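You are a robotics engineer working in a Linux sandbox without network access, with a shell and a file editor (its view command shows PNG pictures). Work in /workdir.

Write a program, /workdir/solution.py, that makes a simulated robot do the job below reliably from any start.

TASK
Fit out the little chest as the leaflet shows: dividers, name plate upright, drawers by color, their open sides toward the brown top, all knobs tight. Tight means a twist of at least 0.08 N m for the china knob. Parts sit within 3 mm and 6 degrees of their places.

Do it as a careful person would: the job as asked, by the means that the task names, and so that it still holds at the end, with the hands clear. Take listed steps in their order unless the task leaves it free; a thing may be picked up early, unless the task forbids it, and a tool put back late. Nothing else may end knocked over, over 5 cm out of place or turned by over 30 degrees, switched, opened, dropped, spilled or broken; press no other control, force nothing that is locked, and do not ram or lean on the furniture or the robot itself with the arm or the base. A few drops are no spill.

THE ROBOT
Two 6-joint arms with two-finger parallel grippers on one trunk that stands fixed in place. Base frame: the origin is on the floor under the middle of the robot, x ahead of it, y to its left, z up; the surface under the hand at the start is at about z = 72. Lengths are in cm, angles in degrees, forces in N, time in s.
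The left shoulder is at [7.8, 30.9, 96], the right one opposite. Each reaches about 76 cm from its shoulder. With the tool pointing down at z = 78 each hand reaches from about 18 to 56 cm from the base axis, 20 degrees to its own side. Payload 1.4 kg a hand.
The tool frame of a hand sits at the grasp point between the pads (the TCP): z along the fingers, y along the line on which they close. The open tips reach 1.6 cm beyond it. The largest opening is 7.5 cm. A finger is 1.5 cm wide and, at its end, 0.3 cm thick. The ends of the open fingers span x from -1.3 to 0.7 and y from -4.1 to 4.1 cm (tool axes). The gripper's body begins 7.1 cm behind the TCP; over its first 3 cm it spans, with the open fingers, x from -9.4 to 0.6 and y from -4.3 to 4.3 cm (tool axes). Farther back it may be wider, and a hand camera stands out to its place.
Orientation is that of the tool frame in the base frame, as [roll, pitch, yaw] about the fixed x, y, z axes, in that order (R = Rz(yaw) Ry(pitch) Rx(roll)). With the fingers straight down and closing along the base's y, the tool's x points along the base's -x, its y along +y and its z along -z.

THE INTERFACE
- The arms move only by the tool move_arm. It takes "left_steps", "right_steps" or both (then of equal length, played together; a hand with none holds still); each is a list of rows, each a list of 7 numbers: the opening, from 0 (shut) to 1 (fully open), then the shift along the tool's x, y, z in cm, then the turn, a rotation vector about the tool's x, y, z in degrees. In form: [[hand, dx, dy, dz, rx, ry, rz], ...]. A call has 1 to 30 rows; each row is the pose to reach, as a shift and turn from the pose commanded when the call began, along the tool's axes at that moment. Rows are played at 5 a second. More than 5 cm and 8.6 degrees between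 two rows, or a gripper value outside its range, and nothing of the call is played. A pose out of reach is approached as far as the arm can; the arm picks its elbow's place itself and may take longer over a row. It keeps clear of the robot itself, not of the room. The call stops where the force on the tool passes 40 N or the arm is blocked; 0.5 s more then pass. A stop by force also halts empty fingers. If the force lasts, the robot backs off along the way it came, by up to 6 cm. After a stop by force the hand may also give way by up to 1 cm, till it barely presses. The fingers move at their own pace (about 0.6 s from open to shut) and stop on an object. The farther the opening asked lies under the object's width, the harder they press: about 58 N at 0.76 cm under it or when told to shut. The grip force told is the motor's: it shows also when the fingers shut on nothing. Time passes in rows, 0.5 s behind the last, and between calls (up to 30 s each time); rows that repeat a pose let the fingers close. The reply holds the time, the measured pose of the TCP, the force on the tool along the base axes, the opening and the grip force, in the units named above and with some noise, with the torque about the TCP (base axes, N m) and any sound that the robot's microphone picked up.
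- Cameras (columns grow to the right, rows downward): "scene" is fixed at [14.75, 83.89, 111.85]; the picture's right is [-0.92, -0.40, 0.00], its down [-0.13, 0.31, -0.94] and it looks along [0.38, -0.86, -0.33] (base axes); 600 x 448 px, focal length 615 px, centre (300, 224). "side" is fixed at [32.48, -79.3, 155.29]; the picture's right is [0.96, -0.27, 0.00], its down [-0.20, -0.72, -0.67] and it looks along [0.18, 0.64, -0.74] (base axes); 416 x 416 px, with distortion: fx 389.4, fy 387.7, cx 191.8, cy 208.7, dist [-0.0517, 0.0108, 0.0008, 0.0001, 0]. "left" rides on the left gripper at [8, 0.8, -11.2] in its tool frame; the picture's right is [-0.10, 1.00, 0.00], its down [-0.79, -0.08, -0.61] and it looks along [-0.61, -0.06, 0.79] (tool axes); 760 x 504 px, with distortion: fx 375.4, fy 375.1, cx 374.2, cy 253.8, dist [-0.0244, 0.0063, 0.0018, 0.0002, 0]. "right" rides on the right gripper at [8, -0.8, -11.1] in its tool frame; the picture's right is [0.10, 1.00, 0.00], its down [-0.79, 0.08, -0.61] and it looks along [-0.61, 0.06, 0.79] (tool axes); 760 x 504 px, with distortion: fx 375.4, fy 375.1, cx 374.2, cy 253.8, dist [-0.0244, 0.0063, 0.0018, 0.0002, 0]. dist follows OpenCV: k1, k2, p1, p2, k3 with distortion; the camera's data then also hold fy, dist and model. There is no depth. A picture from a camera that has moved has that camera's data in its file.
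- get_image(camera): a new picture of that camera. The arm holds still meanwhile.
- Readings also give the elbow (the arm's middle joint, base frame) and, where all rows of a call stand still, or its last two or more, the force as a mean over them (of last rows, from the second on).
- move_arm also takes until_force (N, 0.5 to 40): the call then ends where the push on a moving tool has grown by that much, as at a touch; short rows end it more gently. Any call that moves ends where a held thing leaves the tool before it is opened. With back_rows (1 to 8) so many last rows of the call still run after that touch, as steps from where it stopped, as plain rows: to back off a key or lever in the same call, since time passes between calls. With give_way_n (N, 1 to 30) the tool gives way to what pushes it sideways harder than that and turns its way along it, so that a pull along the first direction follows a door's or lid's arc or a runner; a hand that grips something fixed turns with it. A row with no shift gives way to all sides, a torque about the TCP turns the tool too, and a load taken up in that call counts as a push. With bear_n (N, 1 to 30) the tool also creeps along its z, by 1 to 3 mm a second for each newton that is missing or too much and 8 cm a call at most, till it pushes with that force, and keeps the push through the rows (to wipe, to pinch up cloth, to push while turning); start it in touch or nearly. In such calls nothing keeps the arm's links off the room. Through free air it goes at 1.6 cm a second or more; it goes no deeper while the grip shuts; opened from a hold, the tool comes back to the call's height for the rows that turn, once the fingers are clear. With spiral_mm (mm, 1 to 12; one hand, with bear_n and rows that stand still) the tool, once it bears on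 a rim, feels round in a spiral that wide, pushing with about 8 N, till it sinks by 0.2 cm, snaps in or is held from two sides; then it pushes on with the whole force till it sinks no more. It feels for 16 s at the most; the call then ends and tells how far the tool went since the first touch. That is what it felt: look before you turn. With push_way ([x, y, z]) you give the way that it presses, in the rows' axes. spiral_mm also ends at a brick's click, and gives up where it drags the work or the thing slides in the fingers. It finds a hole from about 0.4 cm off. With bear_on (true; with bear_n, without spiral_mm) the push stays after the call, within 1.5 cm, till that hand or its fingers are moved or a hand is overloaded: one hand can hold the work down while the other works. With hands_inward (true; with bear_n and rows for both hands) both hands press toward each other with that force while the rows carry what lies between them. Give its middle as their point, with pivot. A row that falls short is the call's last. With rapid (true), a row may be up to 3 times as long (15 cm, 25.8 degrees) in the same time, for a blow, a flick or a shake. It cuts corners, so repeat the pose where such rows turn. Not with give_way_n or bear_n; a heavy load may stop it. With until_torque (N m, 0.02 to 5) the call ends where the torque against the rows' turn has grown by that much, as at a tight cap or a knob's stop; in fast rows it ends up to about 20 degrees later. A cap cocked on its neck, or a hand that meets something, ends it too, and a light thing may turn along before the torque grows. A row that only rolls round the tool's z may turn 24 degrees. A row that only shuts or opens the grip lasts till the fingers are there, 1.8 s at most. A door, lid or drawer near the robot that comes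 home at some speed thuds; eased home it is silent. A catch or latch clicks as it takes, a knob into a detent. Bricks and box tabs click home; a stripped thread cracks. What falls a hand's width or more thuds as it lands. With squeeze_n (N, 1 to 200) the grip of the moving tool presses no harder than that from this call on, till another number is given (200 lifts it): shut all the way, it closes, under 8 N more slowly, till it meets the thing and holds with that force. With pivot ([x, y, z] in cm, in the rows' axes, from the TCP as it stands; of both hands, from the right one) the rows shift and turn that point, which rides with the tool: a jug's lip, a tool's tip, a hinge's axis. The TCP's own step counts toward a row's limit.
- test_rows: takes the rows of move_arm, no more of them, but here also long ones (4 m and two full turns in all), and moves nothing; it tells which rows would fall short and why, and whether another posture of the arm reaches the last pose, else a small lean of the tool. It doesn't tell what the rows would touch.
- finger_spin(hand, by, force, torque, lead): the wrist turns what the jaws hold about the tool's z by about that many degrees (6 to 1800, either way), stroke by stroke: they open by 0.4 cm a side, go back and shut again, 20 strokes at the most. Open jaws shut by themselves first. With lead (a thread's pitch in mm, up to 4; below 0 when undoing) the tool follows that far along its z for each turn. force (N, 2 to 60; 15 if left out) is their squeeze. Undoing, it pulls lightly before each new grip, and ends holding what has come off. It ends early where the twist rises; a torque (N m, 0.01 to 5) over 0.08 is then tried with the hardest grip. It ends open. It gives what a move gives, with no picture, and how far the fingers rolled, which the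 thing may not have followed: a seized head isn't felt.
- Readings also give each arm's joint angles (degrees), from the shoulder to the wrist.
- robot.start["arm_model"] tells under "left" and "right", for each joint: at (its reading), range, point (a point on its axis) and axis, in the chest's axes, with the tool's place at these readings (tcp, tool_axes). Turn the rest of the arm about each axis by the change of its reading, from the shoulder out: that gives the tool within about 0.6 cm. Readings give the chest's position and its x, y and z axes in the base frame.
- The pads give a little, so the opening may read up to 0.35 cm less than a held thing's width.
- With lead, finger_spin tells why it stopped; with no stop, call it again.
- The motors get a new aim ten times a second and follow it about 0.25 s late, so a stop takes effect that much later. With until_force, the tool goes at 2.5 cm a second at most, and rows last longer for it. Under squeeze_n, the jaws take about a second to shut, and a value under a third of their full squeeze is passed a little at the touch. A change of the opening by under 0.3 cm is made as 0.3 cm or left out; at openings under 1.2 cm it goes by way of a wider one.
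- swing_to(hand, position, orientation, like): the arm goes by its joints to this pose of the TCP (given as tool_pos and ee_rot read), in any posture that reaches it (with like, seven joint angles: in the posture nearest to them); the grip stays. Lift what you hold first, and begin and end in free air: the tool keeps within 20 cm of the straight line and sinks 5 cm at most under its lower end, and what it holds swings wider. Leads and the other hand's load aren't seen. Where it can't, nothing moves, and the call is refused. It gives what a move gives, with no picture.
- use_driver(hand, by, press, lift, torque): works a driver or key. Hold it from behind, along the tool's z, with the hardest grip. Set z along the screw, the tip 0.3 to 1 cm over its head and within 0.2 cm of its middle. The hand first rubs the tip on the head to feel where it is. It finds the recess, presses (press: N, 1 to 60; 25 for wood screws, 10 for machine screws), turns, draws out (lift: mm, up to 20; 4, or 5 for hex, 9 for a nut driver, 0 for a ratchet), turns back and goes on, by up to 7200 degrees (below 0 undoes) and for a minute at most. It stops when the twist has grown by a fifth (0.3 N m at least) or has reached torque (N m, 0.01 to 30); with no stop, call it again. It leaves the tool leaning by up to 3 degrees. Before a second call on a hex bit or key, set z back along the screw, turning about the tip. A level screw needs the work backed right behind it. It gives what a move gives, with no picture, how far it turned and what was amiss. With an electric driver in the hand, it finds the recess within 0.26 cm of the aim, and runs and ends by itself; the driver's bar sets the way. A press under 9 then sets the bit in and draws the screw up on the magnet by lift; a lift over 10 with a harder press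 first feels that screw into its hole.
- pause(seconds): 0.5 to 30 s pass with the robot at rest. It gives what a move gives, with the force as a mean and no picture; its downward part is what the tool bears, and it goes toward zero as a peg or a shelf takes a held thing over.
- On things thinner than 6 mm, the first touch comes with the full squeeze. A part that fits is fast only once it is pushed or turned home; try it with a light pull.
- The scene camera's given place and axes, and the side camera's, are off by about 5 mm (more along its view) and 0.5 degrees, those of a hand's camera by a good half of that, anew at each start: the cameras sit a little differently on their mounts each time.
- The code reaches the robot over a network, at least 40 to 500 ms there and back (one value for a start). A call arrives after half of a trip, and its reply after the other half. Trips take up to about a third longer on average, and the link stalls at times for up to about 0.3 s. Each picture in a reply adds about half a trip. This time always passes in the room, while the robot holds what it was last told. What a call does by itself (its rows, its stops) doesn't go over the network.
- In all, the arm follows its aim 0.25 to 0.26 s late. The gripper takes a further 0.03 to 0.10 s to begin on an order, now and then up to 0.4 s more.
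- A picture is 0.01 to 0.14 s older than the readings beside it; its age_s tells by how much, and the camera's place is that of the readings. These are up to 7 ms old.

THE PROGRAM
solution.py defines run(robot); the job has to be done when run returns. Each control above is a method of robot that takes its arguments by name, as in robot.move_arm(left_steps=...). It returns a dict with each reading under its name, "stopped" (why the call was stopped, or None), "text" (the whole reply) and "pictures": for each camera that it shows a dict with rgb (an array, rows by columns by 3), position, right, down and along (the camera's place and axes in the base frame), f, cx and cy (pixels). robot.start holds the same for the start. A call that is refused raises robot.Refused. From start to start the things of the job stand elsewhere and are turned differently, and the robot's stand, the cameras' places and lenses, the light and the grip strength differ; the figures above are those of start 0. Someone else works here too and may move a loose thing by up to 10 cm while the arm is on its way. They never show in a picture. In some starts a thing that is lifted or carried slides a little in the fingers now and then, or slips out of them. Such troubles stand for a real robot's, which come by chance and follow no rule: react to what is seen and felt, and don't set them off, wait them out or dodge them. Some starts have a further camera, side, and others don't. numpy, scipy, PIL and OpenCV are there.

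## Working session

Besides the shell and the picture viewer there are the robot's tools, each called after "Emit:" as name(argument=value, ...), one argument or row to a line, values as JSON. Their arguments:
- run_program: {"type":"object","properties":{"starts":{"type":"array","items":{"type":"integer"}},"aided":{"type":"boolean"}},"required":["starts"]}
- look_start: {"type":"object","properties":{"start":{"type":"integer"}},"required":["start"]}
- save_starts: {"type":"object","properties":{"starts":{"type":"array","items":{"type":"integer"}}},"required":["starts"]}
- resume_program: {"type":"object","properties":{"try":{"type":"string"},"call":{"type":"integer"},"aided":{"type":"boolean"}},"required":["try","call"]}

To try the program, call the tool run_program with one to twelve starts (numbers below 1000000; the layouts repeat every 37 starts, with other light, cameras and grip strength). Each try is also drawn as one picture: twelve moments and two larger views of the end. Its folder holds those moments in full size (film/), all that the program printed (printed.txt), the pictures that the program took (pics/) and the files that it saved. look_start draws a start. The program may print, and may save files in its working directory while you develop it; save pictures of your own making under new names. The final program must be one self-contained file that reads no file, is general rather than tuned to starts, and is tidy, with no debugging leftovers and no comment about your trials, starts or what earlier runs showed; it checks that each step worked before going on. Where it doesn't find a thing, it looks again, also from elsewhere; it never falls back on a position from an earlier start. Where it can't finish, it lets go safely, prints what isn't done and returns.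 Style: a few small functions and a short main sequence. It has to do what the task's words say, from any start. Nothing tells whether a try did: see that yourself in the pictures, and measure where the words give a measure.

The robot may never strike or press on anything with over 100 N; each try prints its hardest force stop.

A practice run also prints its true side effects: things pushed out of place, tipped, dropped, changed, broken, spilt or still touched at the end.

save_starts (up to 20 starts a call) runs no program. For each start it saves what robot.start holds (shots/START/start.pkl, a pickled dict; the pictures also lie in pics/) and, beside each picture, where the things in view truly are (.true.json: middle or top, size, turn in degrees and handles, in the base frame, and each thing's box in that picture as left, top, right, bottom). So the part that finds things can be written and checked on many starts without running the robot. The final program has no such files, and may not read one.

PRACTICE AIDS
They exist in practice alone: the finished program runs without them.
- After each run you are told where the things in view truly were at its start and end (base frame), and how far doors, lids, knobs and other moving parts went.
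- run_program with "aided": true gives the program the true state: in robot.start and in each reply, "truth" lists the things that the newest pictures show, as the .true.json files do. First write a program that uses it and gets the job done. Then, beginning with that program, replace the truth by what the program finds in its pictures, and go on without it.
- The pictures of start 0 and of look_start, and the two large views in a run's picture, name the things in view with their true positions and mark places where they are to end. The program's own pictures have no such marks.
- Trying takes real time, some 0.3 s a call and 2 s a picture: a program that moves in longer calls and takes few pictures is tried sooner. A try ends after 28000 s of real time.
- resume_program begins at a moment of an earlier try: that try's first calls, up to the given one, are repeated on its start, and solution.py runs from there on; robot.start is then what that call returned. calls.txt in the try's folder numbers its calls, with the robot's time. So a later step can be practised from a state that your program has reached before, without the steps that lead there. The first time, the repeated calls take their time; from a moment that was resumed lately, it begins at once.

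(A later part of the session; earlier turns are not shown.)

```bash
cd /workdir && cat src/00_head* src/10_geometry* src/20_vision* src/30_arm*
```

```text
"""Fits out the little color chest: dividers, name plate, drawers and knobs.

Lengths are in cm and angles in radians; a pose is a 4 x 4 matrix in the base frame.
"""
import contextlib
import copy
import itertools
from dataclasses import dataclass
from functools import cache

import cv2
import numpy as np
from scipy.optimize import least_squares
from scipy.spatial import ConvexHull
from scipy.spatial.transform import Rotation

DEG = np.pi / 180
TABLE = 72.0
BOARD = 72.9


class Trouble(Exception):
    """A step didn't work."""


# ---------------------------------------------------------------- poses

def shift(x=0.0, y=0.0, z=0.0):
    """Pure translations; the arguments may be arrays."""
    xyz = np.stack(np.broadcast_arrays(x, y, z), -1)
    poses = np.tile(np.eye(4), xyz.shape[:-1] + (1, 1))
    poses[..., :3, 3] = xyz
    return poses


def turn(axis, angle):
    """Pure turns about the x, y or z axis; the angle may be an array."""
    angle = np.asarray(angle, float)
    i, j = {"x": (1, 2), "y": (2, 0), "z": (0, 1)}[axis]
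    poses = np.tile(np.eye(4), angle.shape + (1, 1))
    poses[..., i, i] = poses[..., j, j] = np.cos(angle)
    poses[..., j, i] = np.sin(angle)
    poses[..., i, j] = -np.sin(angle)
    return poses


def from_twist(twist):
    """Poses from a shift and a rotation vector."""
    twist = np.asarray(twist, float)
    poses = shift(*twist[..., :3].T)
    poses[..., :3, :3] = Rotation.from_rotvec(twist[..., 3:]).as_matrix()
    return poses


def to_twist(poses):
    return np.concatenate([poses[..., :3, 3], Rotation.from_matrix(poses[..., :3, :3]).as_rotvec()], -1)


def invert(poses):
    return np.linalg.inv(poses)


def carry(poses, points):
    """Points given in the poses' axes, in the parent's axes."""
    return points @ np.swapaxes(poses[..., :3, :3], -1, -2) + poses[..., None, :3, 3]


def place(poses, point):
    return poses[..., :3, :3] @ np.asarray(point, float) + poses[..., :3, 3]


def norm(vectors):
    return np.linalg.norm(vectors, axis=-1)


def unit(vectors):
    return vectors / (norm(vectors)[..., None] + 1e-12)


def yaw_of(pose):
    return np.arctan2(pose[..., 1, 0], pose[..., 0, 0])


def lean_of(pose):
    return np.arccos(np.clip(pose[..., 2, 2], -1, 1))


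def standing(x, y, z, yaw):
    return shift(x, y, z) @ turn("z", yaw)


def pointing_down(x, y, z, yaw=0.0, pitch=0.0):
    """A tool pose; with a positive pitch the fingers point ahead."""
    return standing(x, y, z, yaw) @ turn("y", np.pi - np.asarray(pitch))


def blend(start, end, parts):
    """Poses that lie the given parts of the way from start to end."""
    return start @ from_twist(np.outer(parts, to_twist(invert(start) @ end)))


def grid(*axes):
    """All combinations of the values, as one flat array for each axis."""
    return [values.ravel() for values in np.meshgrid(*axes, indexing="ij")]


def outside(bounds, points):
    """How far outside a box the points lie."""
    beyond = np.maximum(bounds[0] - points, points - bounds[1])
    return norm(np.maximum(beyond, 0)) + np.minimum(beyond.max(-1), 0)


def penalty(room, least, enough):
    """A cost that is 0 with enough room, 4 with the least that will do, and infinite below that."""
    return np.where(room < least, np.inf, 4 * (np.maximum(enough - room, 0) / (enough - least)) ** 2)


# ---------------------------------------------------------------- the arm's build

SHOULDER = 2.0
LINKS = np.array([26.38, 25.24, 7.37])
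WRIST_TO_TCP = shift(4.4, 0, 16.64)
JOINT_LOW = np.array([-140, -80, 10, -74, -88, -118]) * DEG
JOINT_HIGH = np.array([140, 110, 160, 101, 88, 118]) * DEG
JOINT_FRICTION = np.array([0.3, 1.2, 0.8, 0.5, 0.6, 0.5]) * DEG


def arm_base(side):
    return shift(6, 30 * side, 96)


def forward(joints, side):
    """Tool poses for joint angles: base, shoulder, elbow, wrist pitch, wrist yaw and roll."""
    slopes = np.cumsum(joints[..., 1:4], -1)
    wrist = shift(SHOULDER + np.sin(slopes) @ LINKS, 0, np.cos(slopes) @ LINKS)
    hand = turn("y", slopes[..., 2]) @ turn("x", joints[..., 4]) @ turn("z", joints[..., 5])
    return arm_base(side) @ turn("z", joints[..., 0]) @ wrist @ hand @ WRIST_TO_TCP


def backward(poses, side):
    """Joint angles for tool poses. Out of reach, the elbow's angle is negative."""
    wrist = invert(arm_base(side)) @ poses @ invert(WRIST_TO_TCP)
    base = np.arctan2(wrist[..., 1, 3], wrist[..., 0, 3])
    wrist = turn("z", -base) @ wrist
    slope = np.pi - np.arctan2(wrist[..., 0, 2], -wrist[..., 2, 2])
    out = wrist[..., 0, 3] - SHOULDER - LINKS[2] * np.sin(slope)
    up = wrist[..., 2, 3] - LINKS[2] * np.cos(slope)
    bend = (out ** 2 + up ** 2 - LINKS[0] ** 2 - LINKS[1] ** 2) / (2 * LINKS[0] * LINKS[1])
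    elbow = np.where(bend > 1, 1 - bend, np.arccos(np.clip(bend, -1, 1)))
    shoulder = np.arctan2(out, up) - np.arctan2(LINKS[1] * np.sin(elbow), LINKS[0] + LINKS[1] * np.cos(elbow))
    side_turn = -np.arcsin(np.clip(wrist[..., 1, 2], -1, 1))
    roll = np.arctan2(wrist[..., 1, 0], wrist[..., 1, 1])
    return np.stack([base, shoulder, elbow, slope - shoulder - elbow, side_turn, roll], -1)


def joint_room(joints):
    """How far the nearest joint is from its end."""
    return np.minimum(joints - JOINT_LOW, JOINT_HIGH - joints).min(-1)


def joint_levers(joints):
    """The lever of the hand's weight at the shoulder, the elbow and the wrist."""
    slopes = np.cumsum(joints[..., 1:4], -1)
    reaches = np.sin(slopes) * (LINKS + [0, 0, 3])
    return np.cumsum(reaches[..., ::-1], -1)[..., ::-1]


# ---------------------------------------------------------------- pictures and edge fitting

NO_BOXES = np.zeros((0, 2, 3))
COLOR_AXES = np.float32([[1 / 3, 1, 0.5], [1 / 3, -1, 0.5], [1 / 3, 0, -1]])
PAINT_SPREAD = np.float32([0.25, 0.06, 0.08])
FINGER_OUTSIDE = np.array([[0.61, 0.295, 1.45], [0.61, 0.75, -1.1], [0.61, 1.21, -2.2], [0.61, 2.134, -4.4]])
FINGER_INSIDE = np.array([[0.3, 0.01, 1.65], [-0.514, 0.01, 1.6], [-1.144, 0.0, 0.9], [-1.929, 0.01, 0.0],
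                          [-3.113, 0.095, -1.3], [-4.366, 0.178, -2.7]])
FINGER_TIP = np.array([[0.61, 0.05, 1.56], [0.61, 0.16, 1.56]])


def on_finger(points, side, gap):
    return (np.asarray(points) + [0, gap / 2, 0]) * [1, side, 1]


class Shape:
    """Points along a thing's edges with the pieces of edge they stand for, and boxes that fill it, in its own axes."""

    def __init__(self, lines, boxes=NO_BOXES, step=0.25):
        points, tangents = [], []
        for line in lines:
            for a, b in itertools.pairwise(np.array(line, float)):
                count = max(1, round(norm(b - a) / step))
                points.append(a + np.outer((np.arange(count) + 0.5) / count, b - a))
                tangents.append(np.tile((b - a) / count, (count, 1)))
        self.points, self.tangents = np.vstack(points), np.vstack(tangents)
        self.boxes = np.sort(np.array(boxes, float), axis=1)
        low, high = self.points.min(0), self.points.max(0)
        self.middle, self.radius = (low + high) / 2, norm(high - low) / 2

    @property
    def bounds(self):
        return np.array([self.boxes[:, 0].min(0), self.boxes[:, 1].max(0)])

    @property
    def corners(self):
        return np.c_[*grid(*self.bounds.T)]

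    def edges(self, eye):
        """The edge points that the thing itself doesn't hide from the eye, and their pieces of edge."""
        seen = ~behind(self.points, eye, self.boxes)
        return self.points[seen], self.tangents[seen]


def behind(points, eye, boxes):
    """Which points one of the boxes hides from the eye."""
    enter, leave = 0.0, 1.0
    for axis in range(3):
        ray = eye[axis] - points[:, axis] + 1e-9
        first = (boxes[:, :1, axis] + 0.01 - points[:, axis]) / ray
        second = (boxes[:, 1:, axis] - 0.01 - points[:, axis]) / ray
        enter, leave = np.maximum(enter, np.minimum(first, second)), np.minimum(leave, np.maximum(first, second))
    return (leave > enter).any(0)


def uncovered(points, eye, covers):
    """Which points lie behind none of the covers, which are pairs of a pose and boxes."""
    seen = np.ones(len(points), bool)
    for pose, boxes in covers:
        local = carry(invert(pose), np.vstack([points, eye]))
        seen &= ~behind(local[:-1], local[-1], boxes)
    return seen


def finger_shape(gap, step=0.15):
    lines = [on_finger(line, side, gap) for side in (-1, 1) for line in (FINGER_OUTSIDE, FINGER_INSIDE, FINGER_TIP)]
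    return Shape(lines, step=step)


class View:
    """A picture without distortion, the camera's pose, and the mask of what the gripper leaves free."""

    def __init__(self, picture, camera, white=0.0):
        self.focal = np.array([picture["f"], picture.get("fy", picture["f"])])
        self.centre = np.array([picture["cx"], picture["cy"]])
        lens = np.c_[np.r_[np.diag(self.focal), [[0, 0]]], [*self.centre, 1]]
        bend = np.array(picture.get("dist", np.zeros(5)), float)
        straight = cv2.undistort(np.ascontiguousarray(picture["rgb"]), lens, bend)
        self.rgb = cv2.GaussianBlur(straight.astype(np.float32), (0, 0), 0.6)
        self.free = cv2.erode((straight.max(2) > 0).astype(np.uint8), np.ones((7, 7)), borderValue=0)
        self.camera, self.white = camera, white
        self.maps = {}

    def mask_gripper(self, tool, gap):
        root = [[0.61, 2.7, -5.3], [0.61, 2.8, -7.5], [0.61, 0, -7.5], [-8.6, 0.3, -7.5]]
        finger = np.vstack([FINGER_TIP, FINGER_OUTSIDE, root, FINGER_INSIDE[::-1]])
        body = [[0.8, -7, -6.1], [0.8, 7, -6.1], [2, 7, -10.5], [2, -7, -10.5]]
        hidden = np.zeros_like(self.free)
        for outline in (on_finger(finger, -1, gap), on_finger(finger, 1, gap), np.array(body)):
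            cv2.fillPoly(hidden, [self.project(carry(tool, outline)).round().astype(np.int32)], 1)
        self.free[cv2.dilate(hidden, np.ones((7, 7))) > 0] = 0

    @property
    def eye(self):
        return self.camera[:3, 3]

    def tones(self, rgb):
        """Brightness, redness and yellowness on a log scale, as against the table's."""
        return np.log(rgb + 8) @ COLOR_AXES - np.float32(self.white)

    def tones_at(self, points):
        return self.tones(self.sample(self.rgb, self.project(points)))

    def likeness(self, paint):
        """How much more each pixel is like the paint than like the table, from 0 to 1."""
        tones = self.tones(self.rgb)
        like, like_table = (np.exp(-0.5 * np.square(one / PAINT_SPREAD).sum(2)) for one in (tones - np.float32(paint), tones))
        return np.maximum(like - like_table, 0) * self.free

    def project(self, points):
        local = (points - self.eye) @ self.camera[:3, :3]
        return local[..., :2] / np.maximum(local[..., 2:], 0.5) * self.focal + self.centre

    def on_level(self, pixels, height):
        """The points at a height that the pixels show."""
        flat = (pixels - self.centre) / self.focal
        rays = np.concatenate([flat, np.ones_like(flat[..., :1])], -1) @ self.camera[:3, :3].T
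        return self.eye + rays * (height - self.eye[2]) / np.minimum(rays[..., 2:], -1e-3)

    def sample(self, image, pixels):
        """The image's values at an array of pixels; zero outside the picture."""
        rows = np.asarray(pixels, np.float32).reshape(-1, 2)
        padded = np.resize(rows, (len(rows) // 1024 + 1, 1024, 2))
        values = cv2.remap(image, padded, None, cv2.INTER_LINEAR)
        return values.reshape(-1, *image.shape[2:])[:len(rows)].reshape(pixels.shape[:-1] + image.shape[2:])

    def shows(self, points, covers=()):
        return (self.sample(self.free, self.project(points)) > 0) & uncovered(points, self.eye, covers)

    def find_edges(self, points, tangents, reach):
        """Across each point: the normal, the pixel of the likeliest edge within reach, how clear that edge is,
        and the point's share of the outline."""
        pixels = self.project(points)
        pieces = self.project(points + tangents) - pixels
        along = unit(pieces)
        normals = along[:, ::-1] * [-1, 1]
        offsets = np.arange(-reach - 1, reach + 1.1, 0.5)
        across = pixels[:, None] + normals[:, None] * offsets[:, None]
        profile = sum(self.sample(self.rgb, across + step * along[:, None]) for step in (-1, 0, 1)) / 3
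        slope = norm(profile[:, 2:] - profile[:, :-2])
        before, here, after = slope[:, :-2], slope[:, 1:-1], slope[:, 2:]
        peaks = (here > before) & (here >= after) & (here > 3) & (self.sample(self.free, across[:, 2:-2]) > 0)
        places = offsets[2:-2] + 0.25 * peaks * (before - after) / np.where(peaks, before - 2 * here + after, -1)
        merit = peaks * np.minimum(here, 25) * np.exp(-0.5 * (places / (0.6 * reach)) ** 2)
        best = np.arange(len(points)), merit.argmax(1)
        clear = peaks[best] * np.minimum(here[best] / 14, 1)
        return normals, pixels + normals * places[best][:, None], clear, np.minimum(norm(pieces) / 4, 2)

    def edge_maps(self, shrink):
        """Of the shrunk picture, for each of 8 directions: how well an edge that runs this way shows nearby."""
        if shrink not in self.maps:
            small, free = (cv2.resize(image, None, fx=1 / shrink, fy=1 / shrink, interpolation=cv2.INTER_AREA)
                           for image in (np.sqrt(self.rgb + 10), self.free.astype(np.float32)))
            slope = cv2.Sobel(small, -1, 1, 0) + 1j * cv2.Sobel(small, -1, 0, 1)
            doubled = (slope ** 2).sum(2)
            size = np.sqrt(abs(doubled))
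            strength = np.minimum(size / 4, 1) * size / (cv2.dilate(size, np.ones((3, 3))) + 0.01) * (free > 0.99)
            maps = []
            for way in range(8):
                match = np.maximum(-np.cos(np.angle(doubled) - way * np.pi / 4), 0) ** 4
                near = cv2.GaussianBlur(cv2.dilate((strength * match).astype(np.float32), np.ones((3, 3))), (0, 0), 1.0)
                maps.append(np.pad((near - 0.6 * cv2.blur(near, (21, 21)) - 0.1) * free, 1))
            self.maps[shrink] = np.array(maps)
        return self.maps[shrink]


def scan(shape, pose, view, radius, covers=()):
    """Slides a shape over the view, by a radius in cm at most. Gives its best score and the pose that has it."""
    middle = place(pose, shape.middle)
    scale = view.focal[0] / max((middle - view.eye) @ view.camera[:3, 2], 5)
    shrink = int(np.clip(shape.radius * scale / 28 + 0.5, 1, 6))
    maps = view.edge_maps(shrink)
    points, tangents = shape.edges(place(invert(pose), view.eye))
    seen = uncovered(carry(pose, points), view.eye, covers)
    points, tangents = carry(pose, points[seen]), tangents[seen] @ pose[:3, :3].T
    pixels = view.project(points)
    along = view.project(points + tangents) - pixels
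    ways = np.round(np.arctan2(along[:, 1], along[:, 0]) * 8 / np.pi).astype(int) % 8
    reach = int(radius * scale / shrink / 2) + 1
    steps = 2 * np.arange(-reach, reach + 1)
    columns, rows = np.round((pixels.T + 0.5) / shrink + 0.5).astype(int)[:, :, None] + steps
    looked_up = maps[ways[:, None, None], rows.clip(0, maps.shape[1] - 1)[:, :, None],
                     columns.clip(0, maps.shape[2] - 1)[:, None]]
    scores = np.tensordot(norm(along), looked_up, 1) / (norm(along).sum() + 1)
    row, column = np.unravel_index(scores.argmax(), scores.shape)
    moved = view.on_level(view.project(middle) + shrink * steps[[column, row]], middle[2])
    return scores.max(), shift(*moved - middle) @ pose


@dataclass
class Fit:
    pose: np.ndarray
    quality: float
    count: float
    strain: float = 0.0

    @property
    def evidence(self):
        return (self.quality - 0.4) * self.count - self.strain


def match_edges(shape, frame, inner, view, reach, covers):
    """The shape's visible edge points in the frame's axes, and the edges that the view has near them."""
    pose = frame @ inner
    points, tangents = shape.edges(place(invert(pose), view.eye))
    seen = view.shows(carry(pose, points), covers)
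    found = view.find_edges(carry(pose, points[seen]), tangents[seen] @ pose[:3, :3].T, reach)
    return view, carry(inner, points[seen]), *found


def edge_errors(frame, view, points, normals, targets):
    """How far the edges lie from the projected points, and how that changes with a twist of the frame."""
    to_camera = invert(view.camera) @ frame
    local = carry(to_camera, points)
    pull = normals * view.focal / local[:, 2:]
    pull = np.c_[pull, -(pull * local[:, :2]).sum(1) / local[:, 2]] @ to_camera[:3, :3]
    return ((targets - view.project(carry(frame, points))) * normals).sum(1), np.c_[pull, np.cross(points, pull)]


def fit_shape(shape, pose, view, spread, reaches=(8, 5, 3, 2), covers=(), anchor=None, axes=None):
    """Moves a shape onto the edges in a view. The spread tells how far it may lie from the anchor,
    along and about the given axes. Both are the first pose unless they are given."""
    anchor = pose if anchor is None else anchor
    axes = anchor if axes is None else axes
    inner = invert(axes) @ anchor
    frame = pose @ invert(inner)
    stiffness = np.diag(1 / np.square(spread))
    for reach in reaches:
        *match, clear, shares = match_edges(shape, frame, inner, view, reach, covers)
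        if shares.sum() < 6:
            return Fit(pose, 0.0, 0)
        for _ in range(2):
            errors, slopes = edge_errors(frame, *match)
            weighted = slopes.T * clear * shares / (1 + (4 * errors / reach) ** 2)
            back = stiffness @ to_twist(invert(frame) @ axes)
            frame = frame @ from_twist(np.linalg.solve(weighted @ slopes + stiffness, weighted @ errors + back))
    strain = np.square(to_twist(invert(axes) @ frame) / spread).sum() / 2
    return Fit(frame @ inner, np.average(clear * (abs(errors) < 1), weights=shares), shares.sum(), strain)


def best_fit(shape, poses, view, spread, tries=20, **options):
    """The best fit from the poses, and from chance poses near the best one while that isn't clear."""
    options.setdefault("anchor", poses[0])
    best = max((fit_shape(shape, pose, view, spread, **options) for pose in poses), key=lambda fit: fit.evidence)
    chance = np.random.default_rng(0)
    for _ in range(tries):
        if best.quality > 0.92:
            break
        centre = shift(*place(best.pose, shape.middle))
        steps = chance.normal(size=7)
        sight = centre[:3, 3] - view.eye
        twist = np.r_[norm(sight) * 0.007 * steps[:3] + sight * 0.03 * steps[3], np.median(spread[3:]) * steps[4:] / 2]
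        fit = fit_shape(shape, centre @ from_twist(twist) @ invert(centre) @ best.pose, view, spread, **options)
        best = max(best, fit, key=lambda fit: fit.evidence)
    return best


def table_color(views):
    """The commonest color in the views."""
    colors = np.vstack([view.tones(view.rgb[::4, ::4][view.free[::4, ::4] > 0]) + view.white for view in views])
    common = np.median(colors, 0)
    for _ in range(6):
        common = colors[norm((colors - common) / PAINT_SPREAD) < 1].mean(0)
    return common


def loose(cm, degrees):
    """A spread that is the same along all axes."""
    return np.array([cm] * 3 + [degrees * DEG] * 3)


# ---------------------------------------------------------------- an arm

FULL_GAP = 7.5
USUAL_ERRORS = np.r_[np.array([0, 0, -0.5, 0.5, 0, 0, 0.017, 0.031, 0.065]) * DEG, 0.3, 0, 0, 0, -1 * DEG]
ERROR_SPREAD = np.r_[np.array([0.6, 1.2, 1.3, 3.5, 1.5, 3, 0.02, 0.02, 0.03]) * DEG, 1.4, 0.6, 0.6, [0.5 * DEG] * 2]
WOBBLE = np.outer([(-1) ** (row // 2) * (2.2 - 0.22 * (row // 2)) for row in range(18)],
                  JOINT_FRICTION * [1, 1, -1, 1, 1, 1])


def true_joints(joints, errors):
    """The joints' true angles, given their readings and the arm's errors."""
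    bent = joints + errors[:6]
    bent[..., 1:4] += joint_levers(joints) * errors[6:9]
    return bent


def stand_error(side, errors):
    return arm_base(side) @ from_twist([*errors[9:], 0]) @ invert(arm_base(side))


def true_pose(joints, side, errors):
    return stand_error(side, errors) @ forward(true_joints(joints, errors), side)


def read_pose(reply, name):
    pose = shift(*reply[name + "_tool_pos"])
    pose[:3, :3] = Rotation.from_euler("xyz", reply[name + "_ee_rot"], degrees=True).as_matrix()
    return pose


def read_camera(picture):
    pose = shift(*picture["position"])
    pose[:3, :3] = Rotation.from_matrix(np.c_[picture["right"], picture["down"], picture["along"]]).as_matrix()
    return pose


class Arm:
    """One arm with its camera. All poses are true ones: the readings are corrected by `errors`, which
    holds the joints' offsets, their sag, and the shift and lean of the arm's base."""

    def __init__(self, robot, name):
        self.robot, self.name = robot, name
        self.side = 1 if name == "left" else -1
        self.errors = USUAL_ERRORS
        self.opening = 1.0
        self.white = 0.0
        self.take_reply(robot.start)
        self.aim = self.joints
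        self.read_mount = invert(read_pose(robot.start, name)) @ read_camera(robot.start["pictures"][name])
        self.mount = self.read_mount

    def take_reply(self, reply):
        self.reply = reply
        self.joints = backward(read_pose(reply, self.name), self.side)
        self.gap = reply[self.name + "_finger_gap"]

    @property
    def tool(self):
        return true_pose(self.joints, self.side, self.errors)

    def solve(self, poses):
        """The readings at which the tool truly has these poses."""
        wanted = backward(invert(stand_error(self.side, self.errors)) @ poses, self.side)
        joints = wanted - self.errors[:6]
        return joints + wanted - true_joints(joints, self.errors)

    def room(self, poses):
        """How far the poses are from the joints' ends and from a stretched elbow."""
        return np.minimum(joint_room(self.solve(poses)), (backward(poses, self.side)[..., 2] - JOINT_LOW[2]) / 2)

    def rows(self, path):
        steps = to_twist(invert(forward(self.aim, self.side)) @ forward(path, self.side))
        return np.c_[np.full(len(path), self.opening), steps[:, :3], steps[:, 3:] / DEG].tolist()

    def send(self, path, **options):
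        """Plays joint angles in one call, a row each, and tells why it was stopped, if it was."""
        self.take_reply(self.robot.move_arm(**{self.name + "_steps": self.rows(path)}, **options))
        lost = norm((forward(path[-1], self.side) - forward(self.joints, self.side))[:3, 3]) > 4
        stopped = self.reply["stopped"] or ("the arm fell short" if lost else None)
        self.aim = self.joints if stopped else path[-1]
        return stopped

    def play(self, path, **options):
        for part in np.array_split(path, len(path) // 23 + 1):
            stopped = self.send(part, **options)
            if stopped:
                raise Trouble(stopped)

    def reset_aim(self):
        """Rows count from the pose commanded last. This commands a known one."""
        pose = forward(self.joints, self.side)
        angles = Rotation.from_matrix(pose[:3, :3]).as_euler("xyz", degrees=True).tolist()
        with contextlib.suppress(self.robot.Refused):
            reply = self.robot.swing_to(hand=self.name, position=pose[:3, 3].tolist(), orientation=angles,
                                        like=self.reply[self.name + "_joint angles"])
            self.aim = self.joints
            self.take_reply(reply)

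    def spaced(self, path, step):
        """Rows from the aim through the path, at most a step in cm and 7 degrees apart."""
        path = np.vstack([self.aim, path])
        poses = forward(path, self.side)
        moves = to_twist(invert(poses[:-1]) @ poses[1:])
        way = np.r_[0, np.cumsum(np.maximum(norm(moves[:, :3]) / step, norm(moves[:, 3:]) / (7 * DEG)) + 1e-6)]
        marks = np.linspace(0, way[-1], int(way[-1]) + 2)[1:]
        return np.stack([np.interp(marks, way, column) for column in path.T], -1)

    def line(self, pose, step=2.0, wobble=False):
        """Moves straight to a pose. A dying wobble at the end shakes the joints free of their friction."""
        path = self.solve(blend(true_pose(self.aim, self.side, self.errors), pose, np.linspace(0, 1, 13)[1:]))
        if wobble:
            self.play(np.vstack([self.spaced(path, step), path[-1] + WOBBLE, path[-1]]))
            self.aim = (self.aim + self.joints) / 2
        else:
            self.play(self.spaced(path, step))

    def shake(self, poses):
        """Passes the poses with a tremble that keeps the joints from sticking."""
        rows = np.arange(len(poses))[:, None]
        waves = np.clip(1.5 * np.sin(2 * np.pi * rows / [4, 6, 6, 6, 5, 4.5] + 0.4), -1, 1) * [1, 1, -1, 1, 1, 1]
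        path = self.solve(poses) + 1.3 * JOINT_FRICTION * waves * np.minimum(rows[::-1] / 4, 1)
        self.play(np.vstack([self.spaced(path[:1], 3.0), path[1:]]))

    def swing(self, pose):
        """Goes by the joints to a pose, no lower on the way than at the lower end and clear of the arm's base."""
        path = self.aim + np.outer(np.linspace(0, 1, 21), self.solve(pose) - self.aim)
        poses = forward(path, self.side)
        sunk = np.maximum(poses[[0, -1], 2, 3].min() - poses[:, 2, 3], 0)
        out = norm((place(poses, (10, 0, -12)) - arm_base(self.side)[:3, 3])[:, :2])
        near = np.maximum(min(12, out[0], out[-1]) - out, 0)
        moved = backward(shift(near * np.cos(path[:, 0]), near * np.sin(path[:, 0]), sunk) @ poses, self.side)
        self.play(self.spaced(np.where((joint_room(moved) > 0)[:, None], moved, path)[1:], 4.0))

    def set_gap(self, gap, rows=3, **options):
        self.opening = min(gap / FULL_GAP, 1.0)
        self.play(np.tile(self.aim, (rows, 1)), **options)

    def look(self, masked=True):
        picture = self.robot.get_image(camera=self.name)["pictures"][self.name]
        self.joints = backward(read_camera(picture) @ invert(self.read_mount), self.side)
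        view = View(picture, self.tool @ self.mount, self.white)
        view.arm, view.joints = self, self.joints
        if masked:
            view.mask_gripper(self.tool, self.gap)
        return view
```

```bash
cd /workdir && cat src/40_shapes* src/45_parts* src/50_calibrate* src/55_bench*
```

```text
# ---------------------------------------------------------------- the things' shapes

RIM = 5.2
FLOOR = 0.6
CELL_X, CELL_Y = 5.9, 5.1


def rectangle(x0, x1, y0, y1, z):
    return [(x0, y0, z), (x1, y0, z), (x1, y1, z), (x0, y1, z), (x0, y0, z)]


def circle(x, y, z, radius, corners=12):
    radius /= np.cos(np.pi / corners)
    return [(x + radius * np.cos(a), y + radius * np.sin(a), z) for a in np.linspace(0, 2 * np.pi, corners + 1)]


def chest_shape():
    """The chest lies on its back; the origin is under the middle of its cavity, y points to the brown top."""
    lines = [rectangle(-9.8, 9.8, -6.05, 8.25, RIM), rectangle(-10.4, 10.4, 8.3, 9.15, 5.8)]
    boxes = [[(-9.8, -7.65, 0), (9.8, 8.25, FLOOR)], [(-10.4, 8.3, 0), (10.4, 9.15, 5.8)],
             [(-9.8, -6.05, 0), (9.8, -5.15, RIM)], [(-9.8, 5.15, 0), (9.8, 8.25, RIM)]]
    for side in (-1, 1):
        boxes.append([(side * 8.9, -6.05, 0), (side * 9.8, 8.25, RIM)])
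        lines += [[(side * 9.8, -6.05, 0), (side * 9.8, -6.05, RIM)], [(side * 10.4, 9.15, 0), (side * 10.4, 9.15, 5.8)]]
        for a, b in ((-4.85, -0.31), (0.31, 4.85)):
            boxes.append([(side * 8.6, a, 0), (side * 9.8, b, RIM)])
            lines += [[(side * 8.6, a, z), (side * 8.6, b, z)] for z in (FLOOR, RIM)]
        for a, b in ((-8.6, -3.26), (-2.64, 2.64), (3.26, 8.6)):
            boxes.append([(a, side * 4.85, 0), (b, side * 5.85, RIM)])
            lines += [[(a, side * 4.85, z), (b, side * 4.85, z)] for z in (FLOOR, RIM)]
        grooves = [(side * 8.6, y) for y in (-0.31, 0.31)] + [(x, side * 4.85) for x in (-3.26, -2.64, 2.64, 3.26)]
        lines += [[(x, y, FLOOR), (x, y, RIM)] for x, y in grooves]
    return Shape(lines, boxes, step=0.3)


def divider_shape(half, notches, notches_up):
    """A divider stands on its origin's level and runs along x. The short edges across it count manifold,
    as they alone place it when it is seen edge-on."""
    edge, other = (4.4, 0) if notches_up else (0, 4.4)
    outline = [(-half, other), (-half, edge)]
    for x in notches:
        outline += [(x - 0.31, edge), (x - 0.31, 2.2), (x + 0.31, 2.2), (x + 0.31, edge)]
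    outline += [(half, edge), (half, other), (-half, other)]
    lines = [[(x, y, z) for x, z in outline] for y in (-0.25, 0.25)]
    lines += 5 * [[(x, -0.2, z), (x, 0.2, z)] for x, z in outline[:-1]]
    ends = np.array([x for x, z in outline if z == edge]).reshape(-1, 2)
    boxes = [[(-half, -0.25, 2.2), (half, 0.25, other)]] + [[(a, -0.25, edge), (b, 0.25, other)] for a, b in ends]
    return Shape(lines, boxes, step=0.2)


def plate_shape():
    """The plate's origin is under its middle, y points to the top of its word."""
    lines = [line for z in (0.02, 1.0) for side in (-1, 1)
             for line in ([(-2.5, side, z), (2.5, side, z)], [(2.7 * side, -0.8, z), (2.7 * side, 0.8, z)])]
    lines += [circle(x, 0, 1, 0.29, 8) for x in (-2.1, 2.1)]
    return Shape(lines, [[(-2.7, -1, 0), (2.7, 1, 1)]], step=0.15)


def drawer_shape(whole):
    """A drawer, or its front alone. It stands on its origin's level with its front up, y points to its open side."""
    lines = [line for z in (4.29, 5.17) for side in (-1, 1) for line in (
        [(-2.6, 2.42 * side, z), (2.6, 2.42 * side, z)], [(2.82 * side, -2.2, z), (2.82 * side, 2.2, z)])]
    if whole:
        lines += [rectangle(-2.56, 2.56, -2.2, 2.2, 0)]
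        lines += [[(x, y, 0), (x, y, 4.25)] for x in (-2.56, 2.56) for y in (-2.2, 2.2)]
    boxes = [[(-2.82, -2.42, 4.29), (2.82, 2.42, 5.17)], [(-2.56, -2.2, 0), (2.56, 2.2, 4.3)],
             [(-0.3, -0.3, 5), (0.3, 0.3, 6.2)]]
    return Shape(lines, boxes)


class KnobShape(Shape):
    """A knob stands on its origin. It is a turned body, so its outline depends on the eye."""
    RADII = np.array([0, 0.3, 0.8, 0.62, 0.62, 1.0, 1.15, 1.13, 0.8, 0])
    HEIGHTS = np.array([0, 0, 0, 0.5, 0.95, 1.15, 1.45, 1.93, 2.3, 2.4])

    def __init__(self):
        super().__init__([[(0, 0, 0), (0, 0, 2.8)]], [[(-1, -1, 1), (1, 1, 2.4)], [(-0.7, -0.7, 0), (0.7, 0.7, 1)]])
        way = np.arange(32) * np.pi / 16
        outward = np.c_[np.cos(way), np.sin(way), 0 * way]
        self.rings = self.RADII[:, None, None] * outward + self.HEIGHTS[:, None, None] * [0, 0, 1]
        self.points = self.rings[:, ::4].reshape(-1, 3)
        self.around = np.cross([0, 0, np.pi / 16], self.rings)
        self.upward = np.diff(self.rings, axis=0) / 2

    def edges(self, eye):
        facing = (np.cross(self.around[2], self.upward) * (eye - self.rings[1:])).sum(2) > 0
        on_ring = facing[:-1] != facing[1:]
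        on_ring[:2] |= facing[0]
        on_ring[6] |= unit(eye)[2] > 0.65
        on_ring[2:4] = False
        on_band = (facing != np.roll(facing, 1, axis=1)) & (self.RADII[1:] * self.RADII[:-1] > 0)[:, None]
        starts, pieces = self.rings[:-1][on_band], self.upward[on_band]
        points = np.vstack([self.rings[1:-1][on_ring], starts + 0.5 * pieces, starts + 1.5 * pieces])
        tangents = np.vstack([self.around[1:-1][on_ring], pieces, pieces])
        rises = (self.HEIGHTS[:, None] - points[:, 2]) / (eye[2] - points[:, 2] + 1e-9)
        crossings = points[:, :2] + rises[..., None] * (eye - points)[:, :2]
        hidden = ((rises > 1e-6) & (norm(crossings) < self.RADII[:, None] - 0.02)).any(0)
        return points[~hidden], tangents[~hidden]


def rail_shape(divider):
    """The rails on a board between which a divider stands at first."""
    half = divider.bounds[1, 0] - 1
    return Shape([rectangle(-half, half, -1.15, 1.15, 1.35)], [[(-half, -1.15, 0), (half, 1.15, 1.35)]])


def hidden_by(cover, shape):
    """The shape, with the cover standing round it."""
    both = copy.copy(shape)
    both.boxes = np.unique(np.vstack([shape.boxes, cover.boxes]), axis=0)
    return both


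def filled(chest, seats):
    """The chest's shape with the parts in it, which are pairs of a seat and a shape. Knobs only hide edges."""
    whole = copy.copy(chest)
    for seat, shape in seats:
        whole.boxes = np.vstack([whole.boxes, np.sort(carry(seat, shape.boxes), axis=1)])
        if shape is not KNOB:
            shown = FRONT if shape is DRAWER else shape
            whole.points = np.vstack([whole.points, carry(seat, shown.points[::2])])
            whole.tangents = np.vstack([whole.tangents, shown.tangents[::2] @ seat[:3, :3].T])
    return whole


CHEST = chest_shape()
LONG_DIVIDER = divider_shape(8.85, (-2.95, 2.95), True)
SHORT_DIVIDER = divider_shape(5.1, (0,), False)
PLATE = plate_shape()
DRAWER = drawer_shape(True)
FRONT = drawer_shape(False)
KNOB = KnobShape()


# ---------------------------------------------------------------- the kinds of parts

@dataclass(eq=False)
class Grip:
    """The tool's pose in a part's axes, the width that it holds, and what it costs to carry and to fit a part so."""
    pose: np.ndarray
    width: float
    cost: float
    fitting_cost: float


@dataclass(eq=False)
class Kind:
    """What like parts share. Rests are the ways in which one may be found, stands those in which it may be set down,
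    and twins the turns that change nothing for its use. The spot is where its paint shows."""
    name: str
    shape: Shape
    paint: tuple = ()
    spot: tuple = ()
    rests: list = ()
    stands: list = ()
    twins: list = (np.eye(4),)
    grips: list = ()
    count: int = 1
    rails: Shape = None

    @property
    def resting(self):
        """The shape as it shows on the table."""
        return hidden_by(self.rails, self.shape) if self.rails else self.shape


@dataclass(eq=False)
class Part:
    """A thing on the table. Once it is fitted, its seat is its pose in the chest's axes."""
    kind: Kind
    pose: np.ndarray
    seat: np.ndarray = None

    @property
    def shape(self):
        return self.kind.resting if self.seat is None else self.kind.shape

    @property
    def middle(self):
        return place(self.pose, self.kind.shape.middle)


def tipped(axis, degrees, lift):
    return shift(z=lift) @ turn(axis, degrees * DEG)


def turned(poses, step, end=180):
    """The poses, each turned about the upright in steps of so many degrees."""
    return [turn("z", yaw * DEG) @ pose for pose in poses for yaw in range(0, end, step)]


def grips_at(point, width, yaws, slants, fitting=None):
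    """Grips that have the middle of the pads at the point or, at some cost, just short of it. A slanted grip tilts
    about the line on which the fingers close. `fitting` has the costs of the slants with which a part can be fitted."""
    return [Grip(pointing_down(*point, yaw * DEG, slant * DEG) @ shift(0.3, 0, -0.8 - short), width,
                 min(abs(slant) / 30, 1) + 5 * short, np.inf if short else (fitting or {}).get(slant, np.inf))
            for yaw in yaws for slant in slants for short in (0, 0.35)]


def divider_kind(name, shape, count):
    fitting = {0: 0, 11: 0.7, 22: 2, -20: 3}
    grips = grips_at((shape.bounds[0, 0] + 2.6, 0, 3.2), 0.5, [0], fitting, fitting)
    return Kind(name, shape, (-0.38, 0.18, 0.41), (0, 0, 3), turned([UPRIGHT], 5), turned([UPRIGHT], 20),
                turned([UPRIGHT], 180, 360), grips, count, rail_shape(shape))


def drawer_kind(color, paint):
    lying = [tipped("x", 87, 2.2), tipped("x", -87, 2.2), tipped("y", 87, 2.55), tipped("y", -87, 2.55)]
    rests = turned([UPRIGHT], 10) + turned([tipped("x", 16, 0), tipped("y", 16, 0)], 15, 360) + turned(lying[::2], 12, 360)
    slants, fitting = (0, 11, 22, -20, 45, -43, 70, -70, 90, -90, 110, -110), {0: 0, 11: 0.3, 22: 2}
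    grips = grips_at((0, 0, 4.9), 4.9, (0, 180), slants, fitting) + grips_at((0, 0, 4.9), 5.7, (90, 270), slants, fitting)
    stands = turned([UPRIGHT], 30, 360) + turned(lying, 60, 360)
    return Kind(color + " drawer", DRAWER, paint, (0, 0, 5), rests, stands, grips=grips)


def plate_kind():
    rests = turned([UPRIGHT], 10) + turned([tipped("x", 18, 0), tipped("y", 14, 0)], 15, 360)
    slants = (0, 11, 25, -15)
    grips = grips_at((0, 0, 1), 2.0, (0, 180), slants) + grips_at((0, 0, 1), 5.4, (90, 270), slants, {0: 0, 11: 0.5})
    return Kind("name plate", PLATE, (-0.72, -0.02, -0.09), (0, 0, 1), rests, turned([UPRIGHT], 30, 360), grips=grips)


def knob_kind():
    """With a slant of 11 degrees the wrist stays above the knob as the hand turns it."""
    rests = [UPRIGHT, tipped("x", 180, 2.4)] + turned([tipped("y", 74, 0.7)], 20, 360)
    stands = rests[:2] + turned([tipped("y", 74, 0.75), tipped("y", 100, 1.5)], 40, 360)
    grips = (grips_at((0, 0, 1.75), 2.3, [0], (11, -15, 30, -33, 42, 58, -58, 74, -74, 90, -90), {11: 0})
             + grips_at((0, 0, 1.25), 2.3, [0], (140, -138, 180)))
    return Kind("knob", KNOB, (0.33, -0.03, -0.03), (0, 0, 1.8), rests, stands, turned([UPRIGHT], 20, 360), grips, 6)


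def chest_kind():
    walls = [((x, y, RIM - 1), (90, 270)) for x in (-9.2, 9.2) for y in (-2.5, 2.5)]
    walls += [((x, -5.45, RIM - 1), (0, 180)) for x in (-5.9, 0, 5.9)]
    return Kind("chest", CHEST, grips=[grip for point, yaws in walls for grip in grips_at(point, 1.2, yaws, (0, 15))])


UPRIGHT = np.eye(4)
DRAWER_PAINTS = {"red": (-0.72, 0.78, 0.41), "yellow": (-0.36, 0.2, 0.87), "green": (-0.26, -0.12, 0.1),
                 "pink": (0.0, 0.2, 0.07), "teal": (-0.6, -0.47, -0.36), "grey": (-0.62, -0.02, -0.12)}
DRAWERS = [drawer_kind(color, paint) for color, paint in DRAWER_PAINTS.items()]
LONG = divider_kind("long divider", LONG_DIVIDER, 1)
SHORT = divider_kind("short divider", SHORT_DIVIDER, 2)
NAME_PLATE, KNOBS, FRAME = plate_kind(), knob_kind(), chest_kind()
KINDS = [*DRAWERS, LONG, SHORT, NAME_PLATE, KNOBS]


# ---------------------------------------------------------------- calibration

AHEAD = np.array([0, 15, 70, 95, 0, 0]) * DEG
SURVEY = [(22, 50, 97, 10, -12), (33, 50, 97, 10, -4), (46, 46, 96, 0, 10), (48, 22, 96, 0, 10),
          (36, 5, 97, -15, 2), (23, 18, 97, 0, -12), (34, 24, 97, 0, -5)]


def rest_pose(arm):
    return pointing_down(22, 48 * arm.side, 98)


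def survey_poses(arm):
    return [pointing_down(x, y * arm.side, z, yaw * arm.side * DEG, pitch * DEG) for x, y, z, yaw, pitch in SURVEY]


def match_fingers(views, tool):
    """Fits the fingers' outlines in all views. Gives the worst quality and the tool's pose."""
    for reaches in ((8, 5, 3), (2,)):
        fits = []
        for view, fingers in views:
            fits.append(fit_shape(fingers, tool, view, [0.4, 0.4, 0.4, *[0.25 * DEG] * 3], reaches, anchor=np.eye(4)))
            tool = fits[-1].pose
    return min(fit.quality for fit in fits), tool


def fit_mount(arm, pose):
    """Finds where the camera truly sits, from the fingers' outlines at two gaps. Tells whether they were clear."""
    arm.swing(pose)
    views = []
    for gap in (FULL_GAP, 3):
        arm.set_gap(gap)
        views.append((arm.look(masked=False), finger_shape(arm.gap)))
        views[-1][0].camera = arm.read_mount
    steps = np.linspace(-1, 1, 6)
    firsts = shift(*grid(steps, steps * 0.7, steps))
    quality, tool = max((match_fingers(views, first) for first in firsts), key=lambda found: found[0])
    arm.mount = invert(tool) @ arm.read_mount
    return quality > 0.8


def spot_chest(view, poses, radius, covers=(), shape=CHEST):
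    """The best fit of the chest near any of the poses."""
    scans = sorted((scan(shape, pose, view, radius, covers) for pose in poses), key=lambda found: -found[0])
    firsts = [pose for _, pose in scans[:4]] + [scans[0][1] @ turn("z", np.pi)]
    return best_fit(shape, firsts, view, loose(3, 6), 30, reaches=(12, 8, 5, 3, 2), covers=covers)


def search_chest(views):
    """The chest's pose from the view that shows it best, or None."""
    x, y, yaw = grid([30, 42, 54], [-12, 0, 12, 24], np.arange(36) * 10 * DEG)
    fits = [spot_chest(view, standing(x, y, TABLE, yaw), 7) for view in views]
    best = max(fits, key=lambda fit: fit.evidence * (fit.quality > 0.75))
    return best.pose if best.quality > 0.75 else None


def viewing_poses(arm, target, distance, yaws, pitches, tilts=(0,)):
    """Tool poses from which the camera sees the target clear of the fingers."""
    yaw, pitch, tilt = grid(yaws, pitches, tilts)
    sight = arm.mount[:3, 3] + distance * np.array([-np.sin(22 * DEG), 0, np.cos(22 * DEG)])
    return pointing_down(*target, yaw, pitch) @ turn("x", tilt) @ shift(*-sight)


def calibration_poses(arm, chest, count):
    """Views of the chest whose joint angles differ as much as they can, ordered by the wrist's roll."""
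    middle = carry(chest, np.array([[0, 1.2, RIM]]))[0]
    poses = np.vstack([viewing_poses(arm, middle, distance, np.arange(-180, 180, 15) * DEG,
                                     np.array([-15, 0, 15, 30]) * DEG, np.array([-25, -12, 0, 12, 25]) * DEG)
                       for distance in (24, 32)])
    usable = (arm.room(poses) > 6 * DEG) & (poses[:, 2, 3] > 86) & (poses[:, 0, 3] > 24)
    usable &= (poses[:, 0, 3] < middle[0] + 3) & (poses[:, 1, 3] * arm.side > -18)
    poses = poses[usable & (arm.solve(poses)[:, 2] > 40 * DEG)]
    joints = arm.solve(poses) * [2, 2, 1, 2, 2, 1]
    chosen = [int(joints[:, 5].argmin())]
    while len(chosen) < count:
        chosen.append(int(norm(joints[:, None] - joints[chosen]).min(1).argmax()))
    return poses[sorted(chosen, key=lambda index: joints[index, 5])]


def fit_errors(arms, sightings, chest):
    """Fits the arms' errors and the chest's place to sightings: (arm, joints, chest in the tool's axes).
    Gives the chest's pose."""
    def misfits(values):
        errors = dict(zip(arms, values[3:].reshape(len(arms), -1)))
        seen = np.array([true_pose(joints, arm.side, errors[arm]) @ local for arm, joints, local in sightings])
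        return to_twist(invert(standing(*values[:2], TABLE, values[2])) @ seen) * [1, 1, 1, 15, 15, 15]

    def residuals(values):
        sizes = misfits(values) / 0.1
        sizes /= (1 + (sizes ** 2).sum(1, keepdims=True) / 25) ** 0.25
        errors = values[3:].reshape(len(arms), -1)
        ahead = [true_pose(AHEAD, arm.side, own) - forward(AHEAD, arm.side) for arm, own in zip(arms, errors)]
        return np.r_[sizes.ravel(), ((errors - USUAL_ERRORS) / ERROR_SPREAD).ravel(), np.ravel(ahead)[3::4] / 0.3]

    first = np.r_[chest[:2, 3], yaw_of(chest), np.concatenate([arm.errors for arm in arms])]
    values = least_squares(residuals, first, x_scale=np.r_[1, 1, 0.05, np.tile(ERROR_SPREAD, len(arms))]).x
    for arm, errors in zip(arms, values[3:].reshape(len(arms), -1)):
        arm.errors = errors
    return standing(*values[:2], TABLE, values[2])


def survey(arm, poses):
    """Views from the poses, past the shut fingers."""
    arm.opening = 0.0
    views = []
    for pose in poses:
        arm.swing(pose)
        views.append(arm.look())
    return views


def calibrate(arms):
    """Fits the arms' errors to views of the chest. Gives the chest's pose and all views."""
    views, sightings = [], []
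    for arm in arms:
        if not any(fit_mount(arm, pointing_down(x, y * arm.side, 91)) for x, y in ((38, 24), (44, 12), (32, 40))):
            print("The", arm.name, "camera's place is unsure.")
        views += survey(arm, survey_poses(arm))
        chest = search_chest(views[-4:])
        if chest is None:
            raise Trouble("the chest isn't in sight")
        for view in survey(arm, calibration_poses(arm, chest, 7)):
            fit = spot_chest(view, chest @ turn("z", np.arange(-12, 13, 4) * DEG), 8)
            views.append(view)
            if fit.quality > 0.75:
                sightings.append((arm, view.joints, arm.mount @ invert(view.camera) @ fit.pose))
        arm.swing(rest_pose(arm))
        arm.white = table_color([view for view in views if view.arm is arm])
    chest = fit_errors(arms, sightings, chest)
    for view in views:
        view.camera = true_pose(view.joints, view.arm.side, view.arm.errors) @ view.arm.mount
        view.white = view.arm.white
    return chest, views


# ---------------------------------------------------------------- what stands on the table

BOARD_HALF = np.array([14, 11])


def off_board(board, points):
    """How far outside a board the points lie."""
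    return (abs((points[..., :2] - board[:2, 3]) @ board[:2, :2]) - BOARD_HALF).max(-1)


class Bench:
    """The arms, and all that is known to be on the table."""

    def __init__(self, arms, chest, boards):
        self.arms, self.boards = arms, boards
        self.chest = Part(FRAME, chest)
        self.parts = [self.chest]
        self.hold = None
        self.chance = np.random.default_rng(0)
        corners = np.array(rectangle(-BOARD_HALF[0], BOARD_HALF[0], -BOARD_HALF[1], BOARD_HALF[1], 0))
        self.outline = ConvexHull(carry(np.array(boards), corners).reshape(-1, 3)[:, :2]).equations

    def known(self, kind):
        return [part for part in self.parts if part.kind is kind]

    def loose(self, kind):
        return [part for part in self.known(kind) if part.seat is None]

    def fitted(self):
        return [part for part in self.parts if part.seat is not None]

    def move_chest(self, pose):
        self.chest.pose = pose
        for part in self.fitted():
            part.pose = pose @ part.seat

    def covers(self, *but):
        return [(part.pose, part.shape.boxes) for part in self.parts if part not in but]

    def off_boards(self, points):
        return np.min([off_board(board, points) for board in self.boards], 0)

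    def level(self, points):
        return np.where(self.off_boards(points) < 0, BOARD, TABLE)

    def beyond(self, points):
        """How far the points lie outside the ground that the two boards span."""
        return (points[..., :2] @ self.outline[:, :2].T + self.outline[:, 2]).max(-1)

    def clearance(self, points, *but):
        """How far the points are from the things on the table, up to 3 cm."""
        room = np.full(points.shape[:-1], 3.0)
        for part in self.parts:
            if part not in but:
                near = outside(part.middle + np.outer([-1, 1], [part.shape.radius + 3] * 3), points) < 0
                local = carry(invert(part.pose), points[near])
                room[near] = np.minimum(room[near], outside(part.shape.bounds, local))
        return room
```

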